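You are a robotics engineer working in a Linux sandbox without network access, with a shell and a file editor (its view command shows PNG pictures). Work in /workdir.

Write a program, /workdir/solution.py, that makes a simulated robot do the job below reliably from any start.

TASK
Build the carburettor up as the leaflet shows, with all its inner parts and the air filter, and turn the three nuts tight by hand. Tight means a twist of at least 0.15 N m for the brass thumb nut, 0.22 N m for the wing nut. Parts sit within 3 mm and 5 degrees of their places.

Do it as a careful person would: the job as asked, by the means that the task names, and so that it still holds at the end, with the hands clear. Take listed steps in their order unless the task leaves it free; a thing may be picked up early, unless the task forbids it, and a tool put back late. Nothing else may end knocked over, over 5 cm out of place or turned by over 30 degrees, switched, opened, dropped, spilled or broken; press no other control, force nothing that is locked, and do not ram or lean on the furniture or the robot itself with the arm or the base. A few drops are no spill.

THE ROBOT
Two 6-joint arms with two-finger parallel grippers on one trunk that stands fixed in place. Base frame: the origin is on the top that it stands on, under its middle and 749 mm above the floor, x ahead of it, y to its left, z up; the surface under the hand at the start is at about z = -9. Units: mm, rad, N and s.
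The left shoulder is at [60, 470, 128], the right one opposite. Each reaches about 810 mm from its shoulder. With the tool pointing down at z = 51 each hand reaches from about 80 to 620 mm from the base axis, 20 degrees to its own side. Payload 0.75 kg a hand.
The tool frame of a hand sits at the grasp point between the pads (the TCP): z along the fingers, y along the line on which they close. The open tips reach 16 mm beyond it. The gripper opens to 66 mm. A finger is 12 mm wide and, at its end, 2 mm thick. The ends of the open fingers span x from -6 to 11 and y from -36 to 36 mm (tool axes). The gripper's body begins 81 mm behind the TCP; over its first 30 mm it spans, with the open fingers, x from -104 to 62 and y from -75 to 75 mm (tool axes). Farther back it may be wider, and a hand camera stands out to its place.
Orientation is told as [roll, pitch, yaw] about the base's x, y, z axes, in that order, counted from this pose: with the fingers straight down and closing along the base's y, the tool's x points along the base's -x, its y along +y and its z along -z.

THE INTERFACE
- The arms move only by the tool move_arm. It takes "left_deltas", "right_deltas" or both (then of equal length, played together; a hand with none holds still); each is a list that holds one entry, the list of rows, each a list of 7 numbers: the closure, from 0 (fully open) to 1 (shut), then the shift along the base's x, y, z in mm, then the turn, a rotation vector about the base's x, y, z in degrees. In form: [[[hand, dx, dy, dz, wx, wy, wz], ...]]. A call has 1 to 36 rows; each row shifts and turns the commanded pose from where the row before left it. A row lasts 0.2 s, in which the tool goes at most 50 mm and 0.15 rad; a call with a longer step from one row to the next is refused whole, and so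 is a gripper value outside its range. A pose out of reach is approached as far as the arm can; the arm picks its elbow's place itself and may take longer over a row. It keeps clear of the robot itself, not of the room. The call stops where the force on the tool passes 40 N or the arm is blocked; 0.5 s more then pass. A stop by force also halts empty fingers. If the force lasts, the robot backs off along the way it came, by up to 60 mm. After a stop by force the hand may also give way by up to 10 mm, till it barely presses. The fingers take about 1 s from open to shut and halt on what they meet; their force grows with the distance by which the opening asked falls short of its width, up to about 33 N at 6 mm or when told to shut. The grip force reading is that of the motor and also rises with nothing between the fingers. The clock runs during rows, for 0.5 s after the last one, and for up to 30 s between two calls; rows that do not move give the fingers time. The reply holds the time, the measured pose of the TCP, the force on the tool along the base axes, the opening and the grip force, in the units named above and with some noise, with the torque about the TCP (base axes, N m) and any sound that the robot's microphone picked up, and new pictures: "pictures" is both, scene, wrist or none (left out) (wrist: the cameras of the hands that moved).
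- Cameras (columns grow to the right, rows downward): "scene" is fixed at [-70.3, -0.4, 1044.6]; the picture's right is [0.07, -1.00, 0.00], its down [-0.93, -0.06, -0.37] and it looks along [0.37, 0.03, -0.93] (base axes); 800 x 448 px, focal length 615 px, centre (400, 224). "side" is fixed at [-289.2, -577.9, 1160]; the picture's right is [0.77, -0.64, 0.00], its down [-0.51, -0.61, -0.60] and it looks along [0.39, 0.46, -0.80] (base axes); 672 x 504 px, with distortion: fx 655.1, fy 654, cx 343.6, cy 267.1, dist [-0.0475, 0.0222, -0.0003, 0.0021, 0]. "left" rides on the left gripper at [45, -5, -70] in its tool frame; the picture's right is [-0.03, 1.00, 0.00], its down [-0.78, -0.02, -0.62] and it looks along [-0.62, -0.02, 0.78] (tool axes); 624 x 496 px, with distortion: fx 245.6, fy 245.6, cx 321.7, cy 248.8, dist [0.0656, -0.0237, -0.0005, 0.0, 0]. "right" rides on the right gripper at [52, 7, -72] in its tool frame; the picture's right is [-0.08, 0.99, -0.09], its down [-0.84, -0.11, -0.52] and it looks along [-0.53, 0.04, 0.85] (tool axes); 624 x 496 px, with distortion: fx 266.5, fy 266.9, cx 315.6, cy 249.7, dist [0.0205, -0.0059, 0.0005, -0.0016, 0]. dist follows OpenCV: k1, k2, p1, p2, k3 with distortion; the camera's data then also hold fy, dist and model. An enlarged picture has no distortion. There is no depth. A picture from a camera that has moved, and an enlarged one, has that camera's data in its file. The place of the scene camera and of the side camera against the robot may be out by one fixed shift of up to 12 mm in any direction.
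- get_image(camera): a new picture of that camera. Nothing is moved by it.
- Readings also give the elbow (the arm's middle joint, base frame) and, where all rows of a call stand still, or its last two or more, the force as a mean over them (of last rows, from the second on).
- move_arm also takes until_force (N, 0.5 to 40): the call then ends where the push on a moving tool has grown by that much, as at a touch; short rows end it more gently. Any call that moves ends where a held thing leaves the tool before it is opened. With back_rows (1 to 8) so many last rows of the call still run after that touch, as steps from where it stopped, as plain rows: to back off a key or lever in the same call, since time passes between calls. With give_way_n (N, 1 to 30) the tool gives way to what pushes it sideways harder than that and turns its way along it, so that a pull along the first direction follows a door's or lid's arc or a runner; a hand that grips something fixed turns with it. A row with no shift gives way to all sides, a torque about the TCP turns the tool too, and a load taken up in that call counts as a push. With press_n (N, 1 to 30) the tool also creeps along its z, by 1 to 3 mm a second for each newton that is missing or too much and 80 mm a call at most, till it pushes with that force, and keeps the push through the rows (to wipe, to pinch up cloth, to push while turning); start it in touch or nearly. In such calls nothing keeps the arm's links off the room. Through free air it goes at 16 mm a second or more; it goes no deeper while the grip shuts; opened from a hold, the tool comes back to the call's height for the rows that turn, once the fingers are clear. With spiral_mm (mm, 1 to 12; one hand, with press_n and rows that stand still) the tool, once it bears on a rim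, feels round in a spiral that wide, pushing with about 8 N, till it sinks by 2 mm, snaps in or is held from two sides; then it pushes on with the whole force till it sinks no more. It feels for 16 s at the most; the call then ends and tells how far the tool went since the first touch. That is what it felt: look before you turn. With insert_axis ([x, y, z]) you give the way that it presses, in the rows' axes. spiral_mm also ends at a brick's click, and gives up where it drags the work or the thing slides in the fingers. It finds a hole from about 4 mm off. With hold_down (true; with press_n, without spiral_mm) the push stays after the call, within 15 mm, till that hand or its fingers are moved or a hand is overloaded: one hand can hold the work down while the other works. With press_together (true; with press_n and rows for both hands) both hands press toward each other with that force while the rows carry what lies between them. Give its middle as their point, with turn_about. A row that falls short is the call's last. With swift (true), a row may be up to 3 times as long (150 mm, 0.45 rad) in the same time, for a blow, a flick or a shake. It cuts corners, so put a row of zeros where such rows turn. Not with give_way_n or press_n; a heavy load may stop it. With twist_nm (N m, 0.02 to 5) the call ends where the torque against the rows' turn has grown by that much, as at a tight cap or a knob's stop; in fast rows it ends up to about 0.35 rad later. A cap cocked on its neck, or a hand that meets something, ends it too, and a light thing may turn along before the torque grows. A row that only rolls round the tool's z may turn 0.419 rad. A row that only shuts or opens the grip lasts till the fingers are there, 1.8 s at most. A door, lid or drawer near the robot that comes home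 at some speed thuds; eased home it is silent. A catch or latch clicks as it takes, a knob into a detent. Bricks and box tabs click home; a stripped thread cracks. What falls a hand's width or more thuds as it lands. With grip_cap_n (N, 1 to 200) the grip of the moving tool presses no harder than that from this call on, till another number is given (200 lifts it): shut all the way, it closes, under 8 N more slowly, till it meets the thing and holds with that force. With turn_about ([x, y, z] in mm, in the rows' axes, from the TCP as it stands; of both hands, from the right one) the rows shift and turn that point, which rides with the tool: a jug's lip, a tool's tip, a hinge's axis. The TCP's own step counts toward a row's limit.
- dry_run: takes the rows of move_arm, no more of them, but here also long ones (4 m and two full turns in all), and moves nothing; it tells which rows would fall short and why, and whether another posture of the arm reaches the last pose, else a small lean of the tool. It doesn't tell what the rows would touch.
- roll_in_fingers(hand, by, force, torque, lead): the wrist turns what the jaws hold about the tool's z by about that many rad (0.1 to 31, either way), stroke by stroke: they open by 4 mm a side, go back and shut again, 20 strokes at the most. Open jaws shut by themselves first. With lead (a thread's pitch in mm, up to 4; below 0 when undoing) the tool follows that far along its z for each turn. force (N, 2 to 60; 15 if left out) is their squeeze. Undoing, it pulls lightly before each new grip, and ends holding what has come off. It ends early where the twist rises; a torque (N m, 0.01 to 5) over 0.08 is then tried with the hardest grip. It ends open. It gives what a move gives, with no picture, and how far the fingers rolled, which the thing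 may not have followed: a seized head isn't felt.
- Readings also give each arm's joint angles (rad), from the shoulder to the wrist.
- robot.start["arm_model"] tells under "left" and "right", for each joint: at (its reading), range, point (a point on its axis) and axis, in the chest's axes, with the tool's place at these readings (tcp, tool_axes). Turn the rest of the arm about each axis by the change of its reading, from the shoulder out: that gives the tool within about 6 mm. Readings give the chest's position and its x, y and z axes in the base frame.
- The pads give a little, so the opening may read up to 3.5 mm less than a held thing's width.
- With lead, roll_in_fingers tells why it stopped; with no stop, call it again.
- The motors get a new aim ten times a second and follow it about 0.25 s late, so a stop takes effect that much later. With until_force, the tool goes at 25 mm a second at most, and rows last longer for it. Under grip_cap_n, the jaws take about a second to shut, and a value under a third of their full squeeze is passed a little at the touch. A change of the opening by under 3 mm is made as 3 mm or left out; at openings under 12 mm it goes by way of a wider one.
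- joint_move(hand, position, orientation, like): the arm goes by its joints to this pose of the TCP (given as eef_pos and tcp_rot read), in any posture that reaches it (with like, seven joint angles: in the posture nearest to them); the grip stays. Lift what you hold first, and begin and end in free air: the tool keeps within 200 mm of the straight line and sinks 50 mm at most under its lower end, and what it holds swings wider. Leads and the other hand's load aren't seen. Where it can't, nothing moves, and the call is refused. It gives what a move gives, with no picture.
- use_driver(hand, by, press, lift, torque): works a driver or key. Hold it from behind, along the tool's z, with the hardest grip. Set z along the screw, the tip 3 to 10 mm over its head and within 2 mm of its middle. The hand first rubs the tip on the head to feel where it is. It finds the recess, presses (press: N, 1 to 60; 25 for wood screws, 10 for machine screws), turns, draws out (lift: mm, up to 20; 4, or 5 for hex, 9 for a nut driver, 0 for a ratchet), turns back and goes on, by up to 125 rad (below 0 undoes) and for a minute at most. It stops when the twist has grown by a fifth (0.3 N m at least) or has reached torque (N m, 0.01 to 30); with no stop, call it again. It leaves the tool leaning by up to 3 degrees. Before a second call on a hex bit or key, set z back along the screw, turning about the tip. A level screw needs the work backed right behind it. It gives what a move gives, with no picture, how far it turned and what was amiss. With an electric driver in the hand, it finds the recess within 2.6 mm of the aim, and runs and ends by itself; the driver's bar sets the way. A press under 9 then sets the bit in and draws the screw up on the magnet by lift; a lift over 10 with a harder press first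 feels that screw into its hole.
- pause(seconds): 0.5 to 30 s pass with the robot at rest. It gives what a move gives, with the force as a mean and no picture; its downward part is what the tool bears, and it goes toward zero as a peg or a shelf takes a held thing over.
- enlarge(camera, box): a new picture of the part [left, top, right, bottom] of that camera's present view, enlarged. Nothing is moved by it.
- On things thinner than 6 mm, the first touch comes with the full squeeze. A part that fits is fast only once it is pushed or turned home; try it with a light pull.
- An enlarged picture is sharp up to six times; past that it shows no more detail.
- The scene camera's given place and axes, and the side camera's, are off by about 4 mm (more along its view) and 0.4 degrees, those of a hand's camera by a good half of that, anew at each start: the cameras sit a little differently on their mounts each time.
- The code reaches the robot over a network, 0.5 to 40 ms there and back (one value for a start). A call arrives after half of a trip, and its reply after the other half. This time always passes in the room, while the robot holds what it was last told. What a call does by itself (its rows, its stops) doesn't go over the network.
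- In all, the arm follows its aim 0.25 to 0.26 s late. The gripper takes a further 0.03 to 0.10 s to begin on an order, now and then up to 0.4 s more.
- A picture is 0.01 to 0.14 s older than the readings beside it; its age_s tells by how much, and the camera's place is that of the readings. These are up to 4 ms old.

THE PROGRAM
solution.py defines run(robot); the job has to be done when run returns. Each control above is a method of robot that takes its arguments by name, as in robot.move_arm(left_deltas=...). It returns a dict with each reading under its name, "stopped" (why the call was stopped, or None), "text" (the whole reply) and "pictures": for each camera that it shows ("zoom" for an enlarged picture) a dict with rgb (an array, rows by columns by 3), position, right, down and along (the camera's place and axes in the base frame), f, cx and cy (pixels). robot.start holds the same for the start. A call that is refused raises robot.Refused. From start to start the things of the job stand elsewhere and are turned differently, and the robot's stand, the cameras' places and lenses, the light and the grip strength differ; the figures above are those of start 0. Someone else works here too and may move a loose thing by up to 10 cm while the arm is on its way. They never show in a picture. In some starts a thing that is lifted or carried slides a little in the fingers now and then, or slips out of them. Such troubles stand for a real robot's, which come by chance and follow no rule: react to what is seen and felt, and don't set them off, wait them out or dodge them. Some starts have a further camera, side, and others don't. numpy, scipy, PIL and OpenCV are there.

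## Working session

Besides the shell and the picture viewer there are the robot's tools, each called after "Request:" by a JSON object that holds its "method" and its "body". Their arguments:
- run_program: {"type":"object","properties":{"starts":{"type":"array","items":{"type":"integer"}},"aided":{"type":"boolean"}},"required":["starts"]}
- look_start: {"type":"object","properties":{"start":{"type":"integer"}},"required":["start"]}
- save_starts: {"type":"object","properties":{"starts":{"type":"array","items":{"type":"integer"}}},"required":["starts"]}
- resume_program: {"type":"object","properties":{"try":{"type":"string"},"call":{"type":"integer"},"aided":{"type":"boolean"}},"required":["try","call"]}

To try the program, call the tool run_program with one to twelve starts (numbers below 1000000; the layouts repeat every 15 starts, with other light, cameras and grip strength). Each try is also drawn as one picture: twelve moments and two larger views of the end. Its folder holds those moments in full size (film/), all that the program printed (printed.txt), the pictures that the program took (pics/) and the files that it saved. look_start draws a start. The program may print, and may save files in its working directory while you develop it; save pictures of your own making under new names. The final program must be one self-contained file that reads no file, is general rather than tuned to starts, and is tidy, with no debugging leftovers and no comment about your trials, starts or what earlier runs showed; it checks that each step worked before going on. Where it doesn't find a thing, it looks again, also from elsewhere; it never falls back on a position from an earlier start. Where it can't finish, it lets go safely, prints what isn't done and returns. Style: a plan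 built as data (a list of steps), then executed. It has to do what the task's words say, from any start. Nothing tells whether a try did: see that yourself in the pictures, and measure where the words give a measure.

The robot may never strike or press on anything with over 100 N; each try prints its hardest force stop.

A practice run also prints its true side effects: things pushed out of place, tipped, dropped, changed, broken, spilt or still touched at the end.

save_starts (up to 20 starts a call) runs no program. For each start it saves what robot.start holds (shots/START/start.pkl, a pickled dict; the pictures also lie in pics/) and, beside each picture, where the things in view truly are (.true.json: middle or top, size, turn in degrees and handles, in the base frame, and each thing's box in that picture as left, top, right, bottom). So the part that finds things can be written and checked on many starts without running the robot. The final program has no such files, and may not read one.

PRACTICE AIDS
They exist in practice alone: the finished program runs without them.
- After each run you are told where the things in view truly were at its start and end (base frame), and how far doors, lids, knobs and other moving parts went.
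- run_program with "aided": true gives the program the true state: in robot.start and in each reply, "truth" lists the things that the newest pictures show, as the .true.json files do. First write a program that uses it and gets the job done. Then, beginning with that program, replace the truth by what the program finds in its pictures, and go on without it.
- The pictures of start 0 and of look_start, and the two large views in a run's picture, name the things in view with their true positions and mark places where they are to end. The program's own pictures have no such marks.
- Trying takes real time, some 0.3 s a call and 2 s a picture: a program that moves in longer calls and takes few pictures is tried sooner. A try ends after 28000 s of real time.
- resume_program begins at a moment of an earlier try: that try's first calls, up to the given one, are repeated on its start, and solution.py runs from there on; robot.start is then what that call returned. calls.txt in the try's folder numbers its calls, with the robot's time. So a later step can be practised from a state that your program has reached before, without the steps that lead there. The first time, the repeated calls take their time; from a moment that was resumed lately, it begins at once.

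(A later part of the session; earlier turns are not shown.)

```bash
cd /workdir && cat src/60_bench.py
```

```text
# ---------------------------------------------------------------------------------------------
# The bench: what stands where, and the looks that tell it
# ---------------------------------------------------------------------------------------------

POSSIBLE, SURE, IN_USE = 0.25, 0.55, 2.0
STOCK = {FILTER: 1, LID: 1, GASKET: 1, COVER: 1, RACK: 1, BOOSTER: 2, CHOKE: 2, STRAINER: 1,
         THUMB_NUT: 2, FLOAT: 1, WING_NUT: 1}
POLE = Solid([tube(-20, 60, 52), tube(0, 105, 33), tube(0, 500, 26, frame=pose((0, 0, 95), (0, -0.33, 0)))])
ARM_BASE = Solid([Prism(-20, 1, Outline(150, 102, x=-48)), Prism(0, 12, Outline(150, 102, 90, x=-48)),
                  tube(0, 85, 72), tube(0, 170, 50)])
BULK = Solid([Prism(-200, -81, Outline(83, 75, x=-21)), Prism(-100, -56, Outline(24, 34, x=60)),
              Prism(-81, 16, Outline(22, 50, x=4))])


@dataclass(eq=False)
class Thing:
    """A loose part; the frame of one that is held is given in the tool's frame."""
    kind: Kind
    frame: np.ndarray
    likeness: float = 1.0
    grip: Grip = None


class Bench:
    def __init__(self, robot):
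        self.robot = robot
        self.lenses = robot.start["pictures"]
        self.fixed = [name for name in ("scene", "side") if name in self.lenses]
        self.calibration = Calibration(robot.start)
        self.arms = {side: Arm(robot, side, self.calibration) for side in SHOULDERS}
        self.loose, self.seated = [], [(BODY, pose())]
        self.leaflet, self.bare_spots, self.failed_grasps, self.solids = [], [], [], {}
        self.unseen_height = 42.0
        self.fixtures = [(POLE, pose())] + [(ARM_BASE, upright(*place[:2])) for place in SHOULDERS.values()]

    @property
    def body(self):
        return self.calibration.body

    @property
    def scale(self):
        return round(self.calibration.scale, 3)

    @property
    def level(self):
        return self.body[2, 3] - BODY.levels[0] * self.scale

    def solid(self, kind):
        if (kind, self.scale) not in self.solids:
            self.solids[kind, self.scale] = Solid(kind.prisms, self.scale)
        return self.solids[kind, self.scale]

    @property
    def assembly(self):
        """The body with the parts that are seated, and its pose."""
        stage = len(self.seated), self.scale
        if stage not in self.solids:
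            prisms = [prism for kind, frame in self.seated for prism in moved(kind.prisms, frame)]
            self.solids[stage] = Solid(prisms, self.scale)
        return self.solids[stage], self.body

    def seat(self, step):
        return self.body @ scaled(dict(self.seated)[step.on] @ step.seat, self.scale)

    def middle(self, thing):
        return apply(thing.frame, self.solid(thing.kind).middle)

    def other(self, arm):
        return next(one for one in self.arms.values() if one is not arm)

    def things(self, but=None):
        """The solid and the pose of all that is known to stand on the bench."""
        loose = [(self.solid(one.kind), one.frame) for one in self.loose if one is not but]
        return loose + self.fixtures + self.leaflet + [self.assembly]

    def obstacles(self, arm):
        return self.things() + [(BULK, self.other(arm).tool)]

    def room(self, points):
        """How far each point is from the things that stand on the bench."""
        return np.min([solid.distance(frame, points) for solid, frame in self.things()], axis=0)

    # Pictures

    def camera_frame(self, camera):
        mount = self.calibration.mount(camera)
        return self.arms[camera].tool @ mount if camera in self.arms else mount

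    def enlarged(self, camera, corner, size):
        box = np.rint(np.r_[corner, corner + size]).astype(int).tolist()
        return self.robot.enlarge(camera=camera, box=box)["pictures"]["zoom"]

    def picture(self, camera, corner, size, pieces):
        """This part of a camera's view with the fingers masked, taken in so many pieces a side."""
        data = self.enlarged(camera, corner, size)
        if pieces > 1:
            piece = size / (pieces - 0.2)
            data = stitched(data, [self.enlarged(camera, corner + (size - piece) * k / (pieces - 1), piece)
                                   for k in np.ndindex(pieces, pieces)])
        picture = Picture(data, self.camera_frame(camera), camera)
        for arm in self.arms.values():
            for finger in apply(arm.tool, Hand(arm.gap).fingers):
                for section in range(3):
                    picture.mask(finger[section:section + 2].reshape(-1, 3))
        return picture

    def look(self, camera, point, radius, pieces=1):
        """An enlarged picture of what lies within the radius of the point."""
        whole = Picture(self.lenses[camera], self.camera_frame(camera))
        size = whole.size * np.clip(2 * radius * whole.pixels_per_mm(point) / whole.size[1], 1 / 6, 1)
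        corner = np.clip(whole.project(point) - size / 2, 0, whole.size - size)
        return self.picture(camera, corner, size, pieces)

    def overview(self, camera):
        """All that the camera sees, in one sharp picture."""
        return self.picture(camera, np.zeros(2), np.array(self.lenses[camera]["rgb"].shape[1::-1]), 3)

    def body_in(self, picture, doubt, others):
        solid, body = self.assembly
        doubts = [doubt] * 3 + [doubt / 200] * 3
        frames = [body @ upright(yaw=yaw) for yaw, in lattice((doubt / 140, 0.04))]
        found = locate(solid, frames, [picture], 2 * doubt, doubts, others, step=max(1.0, doubt / 6))
        for reach in (8, 5, 3) if doubt > 3 else ():
            again = fit(solid, found.frame, [picture], doubts, reach, others)
            found = again if again.support > found.support - 0.02 else found
        return found

    def look_at_body(self, camera, point, radius, doubt=1.5, others=(), pieces=1, enough=0.6):
        """A look and the body as found in it. With enough support, that goes into the calibration."""
        picture, arm = self.look(camera, point, radius, pieces), self.arms.get(camera)
        found = self.body_in(picture, doubt, others)
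        if found.support < 0.55:
            wider = self.body_in(picture, doubt + 5, others)
            found = wider if wider.support > found.support + 0.06 else found
        solid, body = self.assembly  #D
        dbg_pic(picture, [(solid, found.frame)], f"{camera} body {found.support:.2f} {difference(found.frame, body) * [1, 1, 1, 57, 57, 57]}", level=2)  #D
        if found.support > enough:
            self.calibration.add(camera, picture, found, *((arm.joints, arm.moment) if arm else ()))
            if self.calibration.surprise > 25: dbg("  surprise", camera, self.calibration.surprise)  #D
        return picture, found

    def placed(self, camera, picture, found, others):
        """The picture with the pose that best suits both the calibration and the body found in it."""
        solid, body = self.assembly
        seen, picture.frame = inverse(picture.frame) @ found.frame, self.camera_frame(camera)
        close = fit(solid, picture.frame @ seen, [picture], [1] * 3 + [0.002] * 3, 1.3, others, body)
        dbg("  placed", camera, "%.2f %.2f" % (found.support, close.support), difference(close.frame, body) * [1, 1, 1, 57, 57, 57], level=2)  #D
        if close.support > found.support - 0.1:
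            seen = inverse(picture.frame) @ close.frame
        picture.frame = body @ inverse(seen)
        return picture

    def looks_at_body(self, cameras, point, radius, others, pieces=1):
        """Looks that are placed by the body in them; if none shows it, they keep their own poses."""
        looks = [(camera, *self.look_at_body(camera, point, radius, 1.5, others, pieces)) for camera in cameras]
        return ([self.placed(*look, others) for look in looks if look[2].support > 0.35]
                or [look[1] for look in looks])

    def look_at_fingers(self, arm):
        """Ties a hand's camera to its fingers."""
        picture = self.look(arm.side, apply(arm.tool, (3, 0, 4)), 40)
        picture.masked[:] = 0
        found = locate(Hand(arm.gap), [arm.tool], [picture], 5, [3] * 3 + [0.004] * 3, rise=6)
        dbg_pic(picture, [(Hand(arm.gap), found.frame)], f"fingers {found.support:.2f} {apply(inverse(arm.tool), found.frame[:3, 3])}")  #D
        return found.support > 0.45 and self.calibration.add(arm.side, picture, found, fingers=True)

    # Finding things

    def find_body(self, pictures):
        area = at_height(lattice((300, 2.5), (400, 2.5)) + (250, 0), -5)
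        found = [one for picture in pictures for one in candidates(picture, BODY, USUAL_SCALE, area, 12)]
        score, frame = max(found, key=itemgetter(0), default=(0, None))
        dbg("body", score, frame[:3, 3], yaw_of(frame) / DEG)  #D
        if score > 0.35:
            self.calibration.begin(upright(*frame[:3, 3], yaw_of(frame)))
        return score > 0.35

    def find_leaflet(self, pictures):
        """The leaflet stands behind the body and leans back; its foot is where the paper begins."""
        xs, ys, feet = np.arange(-400, 400, 5.0), np.arange(140, 400, 5.0), []
        ground = raised(self.body, self.level - self.body[2, 3])
        grid = apply(ground, np.stack(np.meshgrid(xs, ys, [0]), -1))
        for picture in pictures:
            paper = np.uint8(picture.share(grid, "paper") > 0.5)
            paper = cv2.morphologyEx(paper, cv2.MORPH_OPEN, np.ones((1, 41)), borderValue=0)
            rows = np.flatnonzero(paper.any(1))
            if len(rows) and rows[0] > 4:
                feet.append((ys[rows[0]] - 5, *xs[paper[rows[0]:rows[0] + 4].any(0)][[0, -1]]))
        if feet:
            foot, left, right = max(feet, key=lambda one: min(one[2] - one[1], 380) - one[0])
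            board = Prism(0, 300, Outline((right - left) / 2 + 10, 60, y=60))
            self.leaflet = [(Solid([board]), ground @ pose(((left + right) / 2, foot, 0), (-20 * DEG, 0, 0)))]
        dbg("leaflet", feet)  #D

    def free_area(self, picture):
        """Points on the bench within reach that the picture shows."""
        area = at_height(lattice((430, 2.5), (640, 2.5)) + (170, 0), self.level)
        area = area[np.min([norm(area - place, axis=1) for place in SHOULDERS.values()], axis=0) < 640]
        area = area[picture.cells(picture.project(area))[2] & (norm(area[:, :2], axis=1) > 55)]
        for solid, frame in [(Solid([Prism(-60, 25, DECK)], self.scale), self.body)] + self.leaflet:
            area = area[~solid.hides(frame, picture, area + (0, 0, 20))]
        return area

    def survey(self, pictures, kind, areas):
        """Where the pictures may show parts of this kind that aren't known yet, likeliest first.

        What a camera shows that isn't tied to the body is never taken as sure.
        """
        found = []
        for picture, area in zip(pictures, areas):
            for thing in self.loose:
                if thing.likeness > SURE:
                    corner = self.solid(thing.kind).skin.max(0) - self.solid(thing.kind).middle
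                    local = apply(inverse(thing.frame), area) - self.solid(thing.kind).middle
                    area = area[Outline(*corner[:2], corner[:2].min()).distance(local) > 2]
            trust = 1.0 if self.calibration.knows(picture.camera) else SURE
            found += [Thing(kind, frame, trust * score) for score, frame in candidates(picture, kind, self.scale, area)]
        places = np.array([self.middle(thing) for thing in found])
        best = peaks([thing.likeness - POSSIBLE for thing in found], places, 6, self.solid(kind).radius)
        return [found[k] for k in best]

    def blots(self, picture, area, kind):
        """Points where the bench shows something unknown that has this kind's colour and size."""
        solid, patches = self.solid(kind), area[:, None] + at_height(lattice((3, 3), (3, 3)), 0)
        shares = picture.share(patches, kind.colours) - picture.share(patches, "green")
        area, shares = area[shares > 0.35], shares[shares > 0.35]
        for other, frame in self.things():
            shares[other.hides(frame, picture, area, 6)] = 0
        return area[peaks(shares * on_bench(picture, area, solid.radius + 12) - 0.3, area, 3, 60)]

    def fallen(self, kind, frame, pictures, seat):
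        """The likeliest pose in the pictures of a part that has fallen from the frame."""
        solid = self.solid(kind)
        middle, step, reach = apply(frame, solid.middle), 2.4 + solid.radius / 50, 110 - solid.radius
        half = max(middle[2] - self.level, 0) / 2 + 10
        places = lattice((reach, step), (reach, step), (half, step)) + (*middle[:2], self.level + half)
        room = np.minimum(self.room(places), places[:, 2] - self.level)
        places = places[(room > -4) & (room < solid.radius + 3)]
        around = places[:, None] + 0.5 * solid.radius * lattice((1, 1), (1, 1), (1, 1))
        places = places[np.mean([picture.share(around, kind.colours) > 0 for picture in pictures], axis=0) > 0.5]
        twins = [one.frame for one in self.loose if one.kind is kind]
        twins += [self.body @ scaled(place, self.scale) for one, place in self.seated if one is kind]
        others = [(other, place) for other, place in self.things() if other.distance(place, [middle])[0] < 120]

        def odds(place):
            """How well this pose goes with the part's colour and with the things that are known."""
            core = apply(place, solid.core)
            if (norm((apply(place, solid.middle) - middle)[:2]) > 140
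                    or any(norm(apply(twin - place, solid.middle)) < 8 for twin in twins)):
                return 0.0
            overlap = np.maximum(np.maximum(-self.room(core), self.level - core[:, 2]), 0).mean()
            share = np.mean([picture.share(core, kind.colours) for picture in pictures])
            return min(1.0, 0.5 + share) / (1 + overlap ** 2)

        yaw = yaw_of(pose(turn=turn_between(frame[:3, 2], np.eye(3)[2])) @ frame)
        scores, frames = zip(*tumbled_poses(kind, solid, pictures, np.r_[places, [middle]], yaw, step), (0, seat))
        marks = np.array([np.r_[apply(place, solid.middle), place[:3, 2] * solid.radius] for place in frames])
        starts = [frames[k] for k in peaks(np.multiply(scores, list(map(odds, frames))), marks, 16, 8)]

        def refined(start):
            turns = ways_round(kind, 0.25) if kind.turns > 1 else [pose()]
            doubts = [4] * 3 + [0.2] * 3
            place = locate(solid, [start @ turn for turn in turns], pictures, 2, doubts, others, 3, 2).frame
            place = fit(solid, place, pictures, doubts, 2, others).frame
            supports = [fit(solid, place, [picture], [1] * 3 + [0.03] * 3, 1, others).support for picture in pictures]
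            return Thing(kind, place, np.mean(supports) * odds(place))

        best = max(map(refined, starts + [seat, frame]), key=attrgetter("likeness"))
        rolled = [best.frame @ pose(solid.middle + (0, 0, shift), (k * np.pi / 2, 0, 0)) @ pose(-solid.middle)
                  for k, shift in ((1, 0), (2, 0), (3, 0), (2, 5), (2, -5))]
        rivals = rolled + about_turns(kind, self.scale, best.frame)
        return max([best, *map(refined, rivals)], key=attrgetter("likeness"))

    def free_spots(self, radius):
        """Bare points of the bench with nothing within the radius."""
        return self.bare_spots[self.room(self.bare_spots) > radius]

    def take_stock(self, pictures):
        areas = [self.free_area(picture) for picture in pictures]
        for kind, count in STOCK.items():
            self.loose += self.survey(pictures, kind, areas)[:count]
            dbg(kind.name, [(round(t.likeness, 2), self.middle(t).round()) for t in self.loose if t.kind is kind])  #D
        spots = at_height(lattice((180, 15), (300, 15)) + (280, 0), self.level)
        discs = spots[:, None] + at_height(lattice((25, 5), (25, 5)), 0)
        self.bare_spots = spots[np.any([picture.share(discs, "green") > 0.95 for picture in pictures], axis=0)]
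        self.bare_spots = self.free_spots(25)
        dbg("bare", len(self.bare_spots))  #D
        for picture in pictures: dbg_pic(picture, [(self.solid(t.kind), t.frame) for t in self.loose] + self.fixtures + self.leaflet, "stock")  #D
```

```bash
cd /workdir && ./lg 044_start196 2 -1 -1 | grep -v follow | cut -c1-220; cat sh.py; ls runs/044_start196 | head -40
```

```text
24|body 0.65 [210.28 117.44 50.81] -103.19
25|  pic 1 scene body 0.82 [ 3.49 3.46 -22.71 -0.41 -0.25 0.14]
26|  pic 2 side body 0.60 [ 7.08 2.21 -1.58 -0.09 0.11 -0.33]
26|leaflet [((280.0), (-285.0), (150.0)), ((235.0), (-180.0), (140.0))]
27|  travel left [184.1 180.55 199.36] spare 20.16 rows 19
29|  pic 3 left body 0.48 [ -7.53 -27.94 7.14 -2.97 -3.89 2.24]
30|  pic 4 fingers 0.76 [ 2.1 0.32 -3.06]
30|  travel left [210.32 119.39 171.46] spare 24.74 rows 5
32|  pic 5 left body 0.66 [-11.45 -24.82 7.65 -5.13 -2.21 1.66]
33|  pic 6 fingers 0.70 [-0.04 0.01 -0.02]
33|  travel left [197.32 127.27 163.99] spare 31.04 rows 12
35|  pic 7 left body 0.85 [ 2.59 1.55 0.85 1.85 3.99 -0.08]
35|  surprise left 199.90
35|  travel left [188.33 123.8 163.99] spare 31.88 rows 23
37|  pic 8 left body 0.91 [ 1.85 1.38 0.11 1.98 4.12 -0.05]
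37|  surprise left 112.70
37|  travel left [144.56 153.06 162.71] spare 30.47 rows 18
39|  pic 9 left body 0.82 [12.46 9.93 -6.78 3.64 1.88 1.56]
39|  surprise left 171.35
39|  travel left [300. 660. 290.] spare 20.02 rows 21
41|  travel right [179.02 66.7 201.89] spare 20.00 rows 28
43|  pic 10 right body 0.85 [13.46 14.94 17.32 4.15 -3.04 -1.62]
44|  pic 11 fingers 0.71 [-3.05 -1.44 2.37]
44|  travel right [182.63 92.82 167.02] spare 34.96 rows 4
46|  pic 12 right body 0.86 [-0.37 -0.27 0.33 0.49 0.1 0.16]
47|  pic 13 fingers 0.70 [-0.02 -0.14 0.1 ]
47|  travel right [179.94 102.85 158.99] spare 38.05 rows 12
49|  pic 14 right body 0.83 [-0.6 0.21 -0.59 0.78 -0.07 0.08]
49|  travel right [188.45 98.49 158.21] spare 31.68 rows 22
51|  pic 15 right body 0.89 [ 0.14 -0.23 -0.61 0.32 0.2 0.06]
51|  travel right [212.55 70.51 159.43] spare 27.15 rows 18
53|  pic 16 right body 0.80 [ 0.17 -0.4 -1.03 -0.16 0.12 -0.42]
53|  travel right [ 300. -640. 290.] spare 19.13 rows 28
54|calibrated [185.85 117.95 55.86] -102.98 scale 92.80 level -10.96 12 [-0.41 1.69 -1.03 -0.03 4.51 1.06] [ 0.04 0.84 0.08 1.9 4.19 -1.33]
54|camera scene True [-15.43 -1.71 -7.9 0. 0.01 0. ]
54|camera side True [-6.55 -3.74 -7.54 0. 0. 0.01]
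54|leaflet [((275.0), (-290.0), (145.0)), ((230.0), (-170.0), (135.0))]
54|filter element [((0.78), ([364., 391., 8.]))]
54|filter lid [((0.83), ([257., -76., -0.]))]
54|gasket [((0.91), ([126., -59., 1.]))]
54|top cover [((0.76), ([ 28., -246., 25.]))]
54|rack [((0.73), ([179., 325., -7.]))]
54|booster venturi [((0.66), ([280., 471., -5.])), ((0.64), ([262., 386., -4.]))]
54|choke tube [((0.71), ([ 97., 167., 2.])), ((0.69), ([115., 309., 2.]))]
54|fuel strainer [((0.75), ([115., 373., 5.]))]
54|thumb nut [((0.71), ([ 329., -246., -3.])), ((0.67), ([ 360., -150., -3.]))]
54|float [((0.74), ([355., 228., 4.]))]
54|wing nut [((0.54), ([367., 500., -3.]))]
54|bare 449
54|  pic 17 stock
54|  pic 18 stock
54|  travel left [155.11 354.47 143.29] spare 17.49 rows 15
56|  pic 19 confirm rack 0.51 [176.45 319.03 -8.5 ] [-2.75 -6.1 2.7 0.49 2.41 -0.37]
import sys,cv2,numpy as np
# sh.py run scale cols n1 n2 ...   (n may be run:n)
run,sc,cols=sys.argv[1],float(sys.argv[2]),int(sys.argv[3]); ims=[]
for a in sys.argv[4:]:
    r=run
    if ':' in a: r,a=a.split(':')
    for n in (range(int(a.split('-')[0]),int(a.split('-')[1])+1) if '-' in a else [int(a)]):
        m=cv2.imread(f'/workdir/runs/{r}/d{n:03d}.jpg')
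        if m is not None: k=sc*624/m.shape[1]; ims.append(cv2.resize(m,None,fx=k,fy=k,interpolation=cv2.INTER_AREA))
h=max(m.shape[0] for m in ims); w=max(m.shape[1] for m in ims); M=np.zeros((-(-len(ims)//cols)*h,cols*w,3),np.uint8)
for i,m in enumerate(ims): M[i//cols*h:i//cols*h+m.shape[0],i%cols*w:i%cols*w+m.shape[1]]=m
cv2.imwrite('/workdir/v/a.png',M)
calls.txt
d001.jpg
d002.jpg
d003.jpg
d004.jpg
d005.jpg
d006.jpg
d007.jpg
d008.jpg
d009.jpg
d010.jpg
d011.jpg
d012.jpg
d013.jpg
d014.jpg
d015.jpg
d016.jpg
d017.jpg
d018.jpg
d019.jpg
d020.jpg
d021.jpg
d022.jpg
d023.jpg
d024.jpg
d025.jpg
d026.jpg
d027.jpg
d028.jpg
d029.jpg
d030.jpg
d031.jpg
d032.jpg
d033.jpg
d034.jpg
d035.jpg
d036.jpg
d037.jpg
d038.jpg
d039.jpg
```

```bash
cd /workdir && python sh.py 044_start196 0.8 3 1 2 3 5 7 8; sed -n 1,227p src/30_vision.py
```

```text
# ---------------------------------------------------------------------------------------------
# Vision
# ---------------------------------------------------------------------------------------------

SECTORS = 16


def camera_pose(data):
    axes = Rotation.from_matrix(np.array([data["right"], data["down"], data["along"]]).T)
    return pose(data["position"], axes.as_matrix())


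class Picture:
    """A picture without distortion, and the pose that its camera is thought to have."""

    def __init__(self, data, frame, camera=None):
        self.camera = camera
        self.rgb = np.ascontiguousarray(data["rgb"], np.uint8)
        self.focal = np.array([data["f"], data.get("fy", data["f"])])
        self.centre = np.array([data["cx"], data["cy"]]) - 0.5
        self.size = np.array(self.rgb.shape[1::-1])
        self.frame, self.masked = frame, np.zeros(self.rgb.shape[:2], np.uint8)

    @property
    def eye(self):
        return self.frame[:3, 3]

    def project(self, points):
        local = (points - self.eye) @ self.frame[:3, :3]
        return local[..., :2] / np.maximum(local[..., 2:], 1.0) * self.focal + self.centre

    def pixels_per_mm(self, point):
        return self.focal[0] / max((point - self.eye) @ self.frame[:3, 2], 30.0)

    def cells(self, pixels):
        """Row and column of each pixel, and whether the picture shows the scene there."""
        cells = np.rint(pixels).astype(np.int32)
        inner = np.clip(cells, 2, self.size - 3)
        rows, columns = inner[..., 1], inner[..., 0]
        return rows, columns, (cells == inner).all(-1) & (self.masked[rows, columns] == 0)

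    def mask(self, corners):
        """Hides the convex thing with these corners from all searches."""
        if ((corners - self.eye) @ self.frame[:3, 2]).min() > 5:
            hull = cv2.convexHull(self.project(corners).astype(np.int32))
            cv2.fillConvexPoly(self.masked, hull, 1)
            cv2.polylines(self.masked, [hull], True, 1, 7)

    def normals(self, points, along):
        return unit(self.project(points + 0.1 * along) - self.project(points))[:, ::-1] * (1, -1)

    @cached_property
    def smooth(self):
        return cv2.GaussianBlur(self.rgb.astype(np.float32), (0, 0), 1.0)

    @cached_property
    def grain(self):
        first, second = self.smooth[::3, 2::3], self.smooth[::3, :-2:3]
        return np.clip(np.median(norm(first - second, axis=2) / (first.mean(2) + 12) ** 0.5), 0.07, 0.24)

    def noise(self, colours):
        """How large a gradient the grain alone makes among these colours."""
        return self.grain * (colours.mean(-1) + 12) ** 0.5

    @cached_property
    def edge_distances(self):
        """For each direction of an edge's normal, the distance to the nearest such edge."""
        dx, dy = (cv2.Sobel(self.smooth, cv2.CV_32F, *order) / 4 for order in ((1, 0), (0, 1)))
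        cosine, sine = (dx * dx - dy * dy).sum(2), 2 * (dx * dy).sum(2)
        angle = np.arctan2(sine, cosine) / 2
        clear = 20 * np.hypot(sine, cosine) ** 0.5 / self.noise(self.smooth)
        edges = cv2.Canny(np.int16(clear * np.cos(angle)), np.int16(clear * np.sin(angle)),
                          20 * 2.8, 20 * 5, L2gradient=True)
        sector = np.where(edges, np.rint(angle / np.pi * SECTORS) % SECTORS, 255).astype(np.uint8)
        others = [~np.isin(np.arange(256), np.arange(k - 1, k + 2) % SECTORS) for k in range(SECTORS)]
        return np.array([cv2.convertScaleAbs(cv2.distanceTransform(
            cv2.LUT(sector, np.uint8(other)), cv2.DIST_L2, 3)) for other in others])

    @cached_property
    def colours(self):
        """Generous masks of the colours that the parts and the bench have."""
        red, green, blue = cv2.split(np.log(self.smooth + 10))
        red, blue = red - green, blue - green
        greenish = red < np.clip(np.percentile(red[::5, ::5], 20) / 2, -0.18, -0.1)
        light = green - np.median(green[::5, ::5])
        return {
            "green": greenish,
            "grey": ~greenish & (red < 0.17) & (blue - red > -0.33),
            "white": ~greenish & (blue > -0.35) & (light > 0.15),
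            "paper": ~greenish & (light > -0.6),
            "brass": (red > -0.12) & (blue - red < -0.28) & (blue + red < -0.05),
            "orange": red > 0.2,
            "wood": red > 0.1,
        }

    def share(self, points, colours):
        """The share of the points (the last but one axis) that show one of these colours."""
        rows, columns, seen = self.cells(self.project(points))
        matches = np.any([self.colours[name][rows, columns] for name in colours.split()], axis=0)
        return np.where(seen, matches, 0.3).mean(-1)

    def crossings(self, pixels, normals, reach):
        """Offsets and strengths of the edges met along each normal."""
        steps = np.arange(-reach - 2, reach + 3)
        lines = pixels[:, None] + steps[:, None] * normals[:, None]
        sideways = normals[:, None, ::-1] * (1, -1)
        left, middle, right = (
            cv2.remap(self.smooth, (lines + k * sideways).astype(np.float32), None,
                      cv2.INTER_LINEAR, borderMode=cv2.BORDER_REPLICATE) for k in (-1.5, 0, 1.5))
        mean = (left + middle + right) / 3
        across = norm(mean[:, 2:] - mean[:, :-2], axis=2)
        before, here, after = across[:, :-2], across[:, 1:-1], across[:, 2:]
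        clear = here / self.noise(mean[:, 2:-2])
        slanted = norm(right - left, axis=2)[:, 2:-2] > 0.75 * here
        peak = (here > before) & (here >= after) & (clear > 2.2) & ~slanted
        fine = np.where(peak, (after - before) / np.maximum(4 * here - 2 * (before + after), 1e-6), 0)
        return steps[2:-2] + fine, np.where(peak, clear ** 2 / (clear ** 2 + 36), 0)


@dataclass
class Fit:
    """A pose, the share of the model's edges that the picture bears out, and the covariance."""
    frame: np.ndarray
    support: float = 0.0
    spread: np.ndarray = None


def sharpness(picture, frame):
    """How closely, in pixels, a model's edge is expected to lie on the picture's."""
    return max(0.8, 0.12 * picture.pixels_per_mm(frame[:3, 3]))


def edge_samples(solid, frame, picture, others, span):
    """For each edge sample: the picture's edges beside it, and how it moves with the pose."""
    points, along, weights = solid.edges(frame, picture)
    pixels, normals = picture.project(points), picture.normals(points, along)
    seen = picture.cells(pixels)[2]
    for other, place in others:
        seen &= ~other.hides(place, picture, points, 0.5)
    shift = np.stack([((picture.project(points + 0.05 * axis) - pixels) * normals).sum(1) / 0.05
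                      for axis in np.eye(3)], axis=1)
    slopes, sharp = np.c_[shift, np.cross(points - frame[:3, 3], shift)], sharpness(picture, frame)
    offsets, strengths = picture.crossings(pixels, normals, span)
    return offsets[seen] / sharp, strengths[seen], slopes[seen] / sharp, weights[seen], pixels[seen], seen


def align(offsets, strengths, slopes, weights, prior, wanted):
    """The change that puts edge samples on the picture's edges, with a narrowing tolerance.

    The prior pulls the change towards wanted. Returns the change, the share of the samples
    that lie on an edge and their information.
    """
    change = np.zeros(6)
    for width in np.r_[np.geomspace(max(offsets.max() / 2.5, 1), 1, 8), 1, 1]:
        likely = strengths * np.exp(-0.5 * ((offsets - (slopes @ change)[:, None]) / width) ** 2)
        total = likely.sum(1)
        targets = (likely * offsets).sum(1) / (total + 1e-9)
        trust = weights * total / (total + 0.15)
        weighted = slopes.T * trust / (4 * width ** 2)
        change = np.linalg.solve(weighted @ slopes + prior, weighted @ targets + prior @ wanted)
    return change, 1.15 * trust.sum() / weights.sum(), weighted @ slopes


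def fit(solid, frame, pictures, doubt, reach=2.0, others=(), centre=None):
    """Refines the solid's pose in some pictures.

    doubt holds the deviations allowed from centre (else from frame), in shift and turn.
    reach is how far, in mm, edges are sought; others are (solid, pose) that may hide it.
    """
    centre = frame if centre is None else centre
    prior, first = np.diag(np.power(doubt, -2.0)), pictures[0]
    for span in np.array([1, 0.4, 0]) * reach * first.pixels_per_mm(frame[:3, 3]):
        span = int(max(span, 3 * sharpness(first, frame) + 1))
        found = [edge_samples(solid, frame, picture, others, span) for picture in pictures]
        *samples, pixels, seen = map(np.concatenate, zip(*found))
        if len(pixels) < 20:
            return Fit(centre)
        change, support, information = align(*samples, prior, difference(centre, frame))
        frame = nudged(frame, change)
    breadth = (np.linalg.eigvalsh(np.cov(pixels.T))[0] + 1) ** 0.5
    ray = np.r_[frame[:3, 3] - first.eye, 0, 0, 0] * 0.4 / breadth
    spread = 3 * np.linalg.inv(information + 3 * prior) + np.outer(ray, ray)
    return Fit(frame, support * min(1.0, len(pixels) / min(60, len(seen) / 3)), spread)


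def edge_scores(solid, frame, shifts, picture, tolerance, others=()):
    """How well the solid's edges lie on the picture's, for each shift of the frame."""
    points, along, weights = solid.edges(frame, picture)
    for other, place in others:
        seen = ~other.hides(place, picture, points)
        points, along, weights = points[seen], along[seen], weights[seen]
    if len(points) < 10:
        return np.zeros(len(shifts))
    normals = picture.normals(points, along)
    sectors = np.rint(np.arctan2(normals[:, 1], normals[:, 0]) / np.pi * SECTORS).astype(int) % SECTORS
    tolerance = max(tolerance * picture.pixels_per_mm(frame[:3, 3]), 2.0)
    scores, kept = np.zeros(len(shifts)), np.arange(len(shifts))
    for most, survivors in (31, len(shifts)), (150, 20 + len(shifts) // 20):
        kept, some = np.argsort(-scores)[:survivors], spread_over(len(points), most)
        rows, columns, seen = picture.cells(picture.project(points[some] + shifts[kept, None]))
        right, crosswise = (np.maximum(1 - picture.edge_distances[k, rows, columns] / tolerance, 0)
                            for k in (sectors[some], sectors[some] - SECTORS // 2))
        scores[:] = 0
        scores[kept] = np.where(seen, right - 0.3 * crosswise, 0.15) @ weights[some] / weights[some].sum()
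    return scores


def peaks(scores, places, count, apart):
    """The indices of the best places that lie so far apart."""
    scores, chosen = np.array(scores, float), []
    while len(chosen) < count and len(scores) and scores.max() > 0:
        chosen.append(scores.argmax())
        scores[norm(places - places[chosen[-1]], axis=1) < apart] = 0
    return chosen


def locate(solid, frames, pictures, radius, doubt, others=(), rise=0.0, step=1.0):
    """The best fit of the solid within a radius and a rise of any of these poses."""
    shifts, starts = lattice((radius, step), (radius, step), (rise, 1.5 * step)), []
    for frame in frames:
        scores = sum(edge_scores(solid, frame, shifts, picture, 1.3 * step, others) for picture in pictures)
        starts += [(scores[k], pose(shifts[k]) @ frame, frame) for k in peaks(scores, shifts, 3, 1.6 * step)]
    starts.sort(key=itemgetter(0), reverse=True)
    fits = [fit(solid, start, pictures, doubt, 1.3 * step, others, frame) for _, start, frame in starts[:3]]
    return max(fits, key=attrgetter("support"), default=Fit(frames[0]))
```

View /workdir/v/a.png

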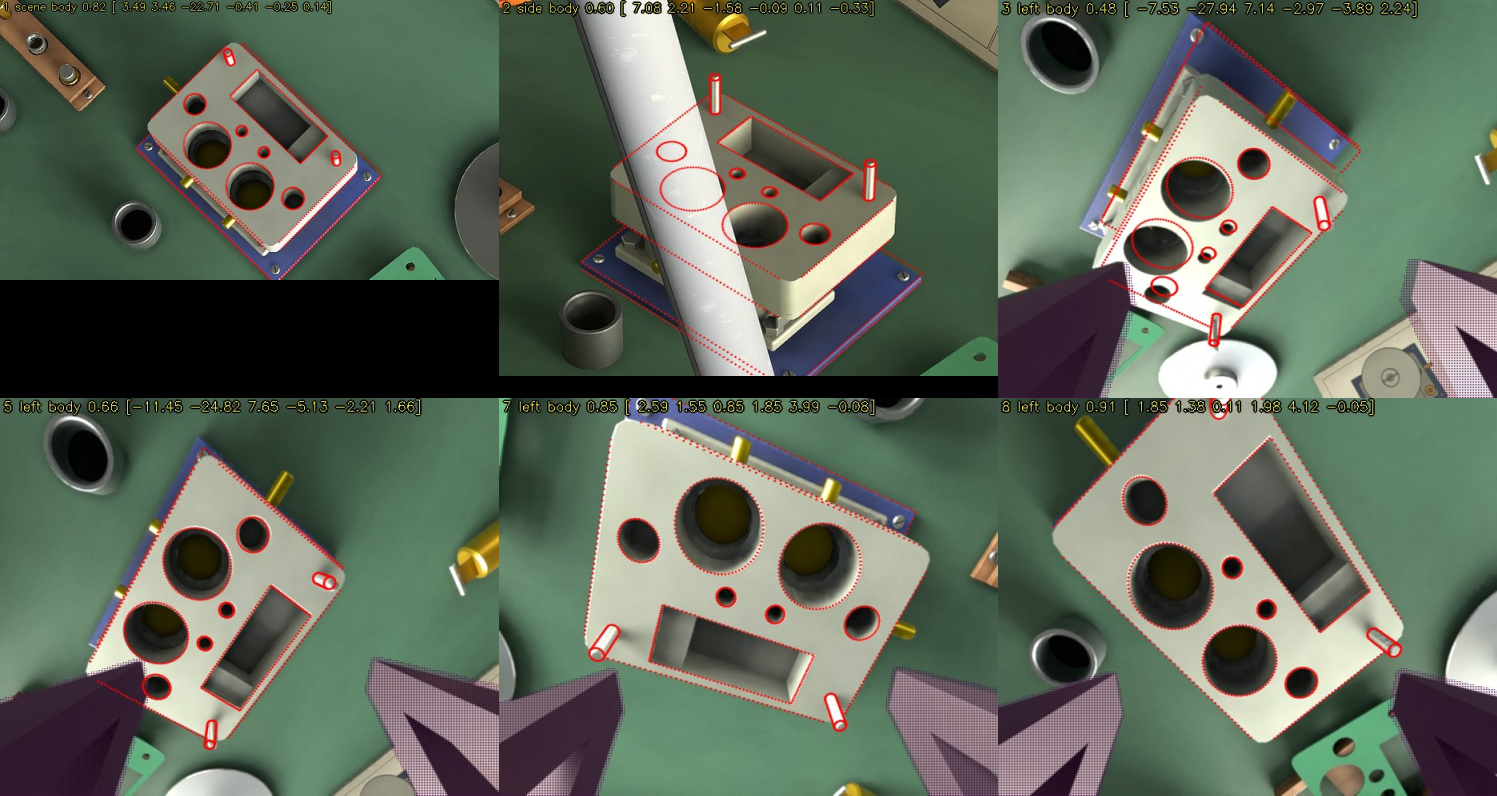

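```bash
cd /workdir && cat dev/lib.py; cat build.py; ls runs/044_start196 | grep -v jpg; ls runs/044_start196/pics | head -80 | tr '\n' ' '; sed -n 24,40p runs/044_start196/calls.txt | cut -c1-200
```

```text
import os; os.environ["OMP_NUM_THREADS"]="1"; os.environ["OPENBLAS_NUM_THREADS"]="1"
import glob,pickle,sys,time
_src=''.join(open(f).read() for f in sorted(glob.glob('/workdir/src/[1-8]*.py')))
open('/workdir/dev/_all.py','w').write(_src)
def dbg(*a,level=1):
    if level<=VERB: print(*a)
VERB=0
def dbg_pic(*a,**k): pass
def dbg_reply(*a): pass
exec(compile(_src,'/workdir/dev/_all.py','exec'))
np.set_printoptions(precision=2,suppress=True,linewidth=200)
def load(run):
    L=pickle.load(open(f'/workdir/runs/{run}/log.pkl','rb')); out={}
    for l in L:
        if 'pic' in l:
            l['path']=f'/workdir/runs/{run}/'+l['name']; out[int(l['name'][1:4])]=l
    return out
def getpic(l):
    d=dict(l['pic'],rgb=cv2.imread(l['path'])[:,:,::-1]); return Picture(d,camera_pose(d))
def draw(p,items,txt='',k=1):
    m=p.rgb[:,:,::-1].copy()
    if k!=1: m=cv2.resize(m,None,fx=k,fy=k,interpolation=cv2.INTER_CUBIC)
    for i,(s,f) in enumerate(items):
        P,_,w=s.edges(f,p)
        for u,ww in zip((p.project(P)+.5)*k-.5,w):
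            if abs(u).max()<5000: cv2.circle(m,tuple((u*16).round().astype(int).tolist()),12,[(0,0,255),(255,0,255),(255,255,0)][i%3] if ww==1 else (255,80,0),-1,cv2.LINE_AA,4)
    cv2.putText(m,txt,(4,14),0,.45,(0,0,0),3); cv2.putText(m,txt,(4,14),0,.45,(0,255,255),1)
    return m
def sheet(ims,cols=3,name='a',sc=1):
    if sc!=1: ims=[cv2.resize(m,None,fx=sc,fy=sc,interpolation=cv2.INTER_AREA) for m in ims]
    h=max(m.shape[0] for m in ims); w=max(m.shape[1] for m in ims); rows=-(-len(ims)//cols)
    M=np.zeros((rows*h,cols*w,3),np.uint8)
    for i,m in enumerate(ims): M[i//cols*h:i//cols*h+m.shape[0],i%cols*w:i%cols*w+m.shape[1]]=m
    cv2.imwrite('/workdir/v/'+name+'.png',M)
def toolpose(r,side): return pose(r[side+'_eef_pos'],Rotation.from_euler('xyz',r[side+'_tcp_rot']).as_matrix()@np.diag([-1.,1,-1]))

import json,io,copyreg
class _R: start=None
exec(open('/workdir/src/90_plan.py').read().split('def run')[0])
def state(run,k,name='state'):
    st=pickle.load(open(f'/workdir/shots/0/start.pkl','rb'))
    class U(pickle.Unpickler):
        def persistent_load(s,k): return {"robot":_R,"lenses":st['pictures'],"empty":{}}[k] if k in("robot","lenses","empty") else None if k.startswith('step') else globals()[k]
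    b=U(open(f'/workdir/runs/{run}/{name}{k}.pkl','rb')).load()['bench']; b.__dict__.setdefault('failed_grasps',[]); b.__dict__.setdefault('unseen_height',42.); return b
def zoom(run,call):
    d=json.load(open(f'/workdir/runs/{run}/pics/{call:03d}_zoom.json')); d['rgb']=cv2.imread(f'/workdir/runs/{run}/pics/{call:03d}_zoom.png')[:,:,::-1]; return d

import re
def zooms(run):
    calls=[int(l.split()[0]) for l in open(f'/workdir/runs/{run}/calls.txt') if 'enlarge' in l]
    fs=sorted(glob.glob(f'/workdir/runs/{run}/pics/*_zoom.png'),key=lambda f:int(f.split('/')[-1].split('_')[0]))
    return dict(zip(calls[-len(fs):],fs))
def views(run,step,words=('load','seat','inspect')):
    """groups: (call, word, scale, frame, pictures)"""
    L=open(f'/workdir/runs/{run}/log.txt').read(); c0=int(re.search(rf'\|(\d+)\|STEP {step} ',L)[1]); m=re.search(rf'\|(\d+)\|STEP {step+1} ',L); c1=int(m[1]) if m else 1e9
    Z=zooms(run); f=open(f'/workdir/runs/{run}/pics.pkl','rb'); G={}
    off=len(open(f'/workdir/runs/{run}/calls.txt').read().splitlines())-int(L.splitlines()[-1].split('|')[1])
    while True:
        try: n,c,txt,frame,focal,centre,mask,items=pickle.load(f)
        except EOFError: break
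        if not c0<c<=c1 or txt.split()[0] not in words: continue
        for k in (c,c-1,c-2):
            if k+off in Z:
                d=json.load(open(Z[k+off][:-3]+'json'))
                if abs(d['cx']-.5-centre[0])<.1 and abs(d['cy']-.5-centre[1])<.1 and abs(d['f']-focal[0])<.1: break
        else: continue
        d['rgb']=cv2.imread(Z[k+off])[:,:,::-1]; p=Picture(d,frame); p.masked=cv2.imdecode(mask,0); p.n=n
        G.setdefault(c,[c,txt.split()[0],*(items[0] if items else (0,None)),[]])[-1].append(p)
    return list(G.values())

def traced(run,k):
    i,frame,rows=pickle.load(open(f'/workdir/runs/{run}/tracepics{k}.pkl','rb')); P=[]
    for rgb,fr,focal,centre,mask in rows:
        p=Picture(dict(rgb=cv2.imdecode(rgb,1),f=focal[0],fy=focal[1],cx=centre[0]+.5,cy=centre[1]+.5),fr); p.masked=cv2.imdecode(mask,0); P.append(p)
    return state(run,k,'trace'),PLAN[i],frame,P
#!/usr/bin/env python
"""build.py [first last [run-to-resume]] | final"""
import glob,sys,re
src=''.join(open(f).read() for f in sorted(glob.glob('/workdir/src/[1-9]*.py')))
a=sys.argv[1:]
if a[:1]==['final']:
    src=''.join(l for l in src.splitlines(True) if not l.rstrip().endswith('#D'))
else:
    first,last=(int(a[0]),int(a[1])) if a else (0,16); aims='None'
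    if len(a)>2:
        L=open(f'/workdir/runs/{a[2]}/log.txt').read().splitlines()
        k=[i for i,l in enumerate(L) if f'|STEP {first} ' in l][0]
        import os,base64,zlib
        f=f'/workdir/runs/{a[2]}/state{first}.pkl'
        if len(a)>3:
            import pickle; f=f'/workdir/runs/{a[2]}/trace{a[3]}.pkl'; k=[i for i,l in enumerate(L) if f'TRACE {a[3]} ' in l][0]
            seen=pickle.load(open(f'/workdir/runs/{a[2]}/tracepics{a[3]}.pkl','rb'))[1].tolist()
            src=src.replace("    steps = steps[FIRST:]  #D",f"    steps = steps[FIRST:]; job.last_seen, job.has_fallen = np.array({seen}), True  #D")
        if os.path.exists(f): aims=repr(base64.b64encode(zlib.compress(open(f,'rb').read())).decode())
        n=len(open(f'/workdir/runs/{a[2]}/calls.txt').read().splitlines()); total=int(L[-1].split('|')[1])
        print('resume at call',int(L[k].split('|')[1])+n-total)
    import os; src+=f'\nFIRST, LAST, STATE, DROPS = {first}, {last}, {aims}, {os.environ.get("DROPS",0)}\n'+open('/workdir/dev/debug.py').read()
compile(src,'solution.py','exec'); open('/workdir/solution.py','w').write(src); print(len(src.splitlines()),'lines')
calls.txt
data.pkl
film
film.png
log.txt
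pics
pics.pkl
printed.txt
solution.py
state11.pkl
state12.pkl
state6.pkl
trace1.pkl
tracepics1.pkl
000_left.json 000_left.png 000_right.json 000_right.png 000_scene.json 000_scene.png 000_side.json 000_side.png 006_zoom.json 006_zoom.png 007_zoom.json 007_zoom.png 008_zoom.json 008_zoom.png 009_zoom.json 009_zoom.png 010_zoom.json 010_zoom.png 011_zoom.json 011_zoom.png 012_zoom.json 012_zoom.png 013_zoom.json 013_zoom.png 014_zoom.json 014_zoom.png 015_zoom.json 015_zoom.png 016_zoom.json 016_zoom.png 017_zoom.json 017_zoom.png 018_zoom.json 018_zoom.png 019_zoom.json 019_zoom.png 020_zoom.json 020_zoom.png 021_zoom.json 021_zoom.png 022_zoom.json 022_zoom.png 023_zoom.json 023_zoom.png 024_zoom.json 024_zoom.png 025_zoom.json 025_zoom.png 026_zoom.json 026_zoom.png 028_zoom.json 028_zoom.png 032_zoom.json 032_zoom.png 033_zoom.json 033_zoom.png 035_zoom.json 035_zoom.png 036_zoom.json 036_zoom.png 039_zoom.json 039_zoom.png 042_zoom.json 042_zoom.png 044_zoom.json 044_zoom.png 050_zoom.json 050_zoom.png 051_zoom.json 051_zoom.png 053_zoom.json 053_zoom.png 054_zoom.json 054_zoom.png 057_zoom.json 057_zoom.png 060_zoom.json 060_zoom.png 062_zoom.json 062_zoom.png 24 8.3 s enlarge
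25 22.5 s enlarge
26 22.8 s enlarge
27 23.8 s move_arm
28 28.4 s move_arm
29 28.4 s enlarge
30 29.0 s enlarge
31 30.9 s move_arm
32 30.9 s enlarge
33 31.1 s enlarge
34 34.4 s move_arm
35 34.5 s enlarge
36 40.1 s move_arm
37 40.1 s enlarge
38 44.7 s move_arm
39 44.7 s enlarge
40 49.9 s move_arm
```

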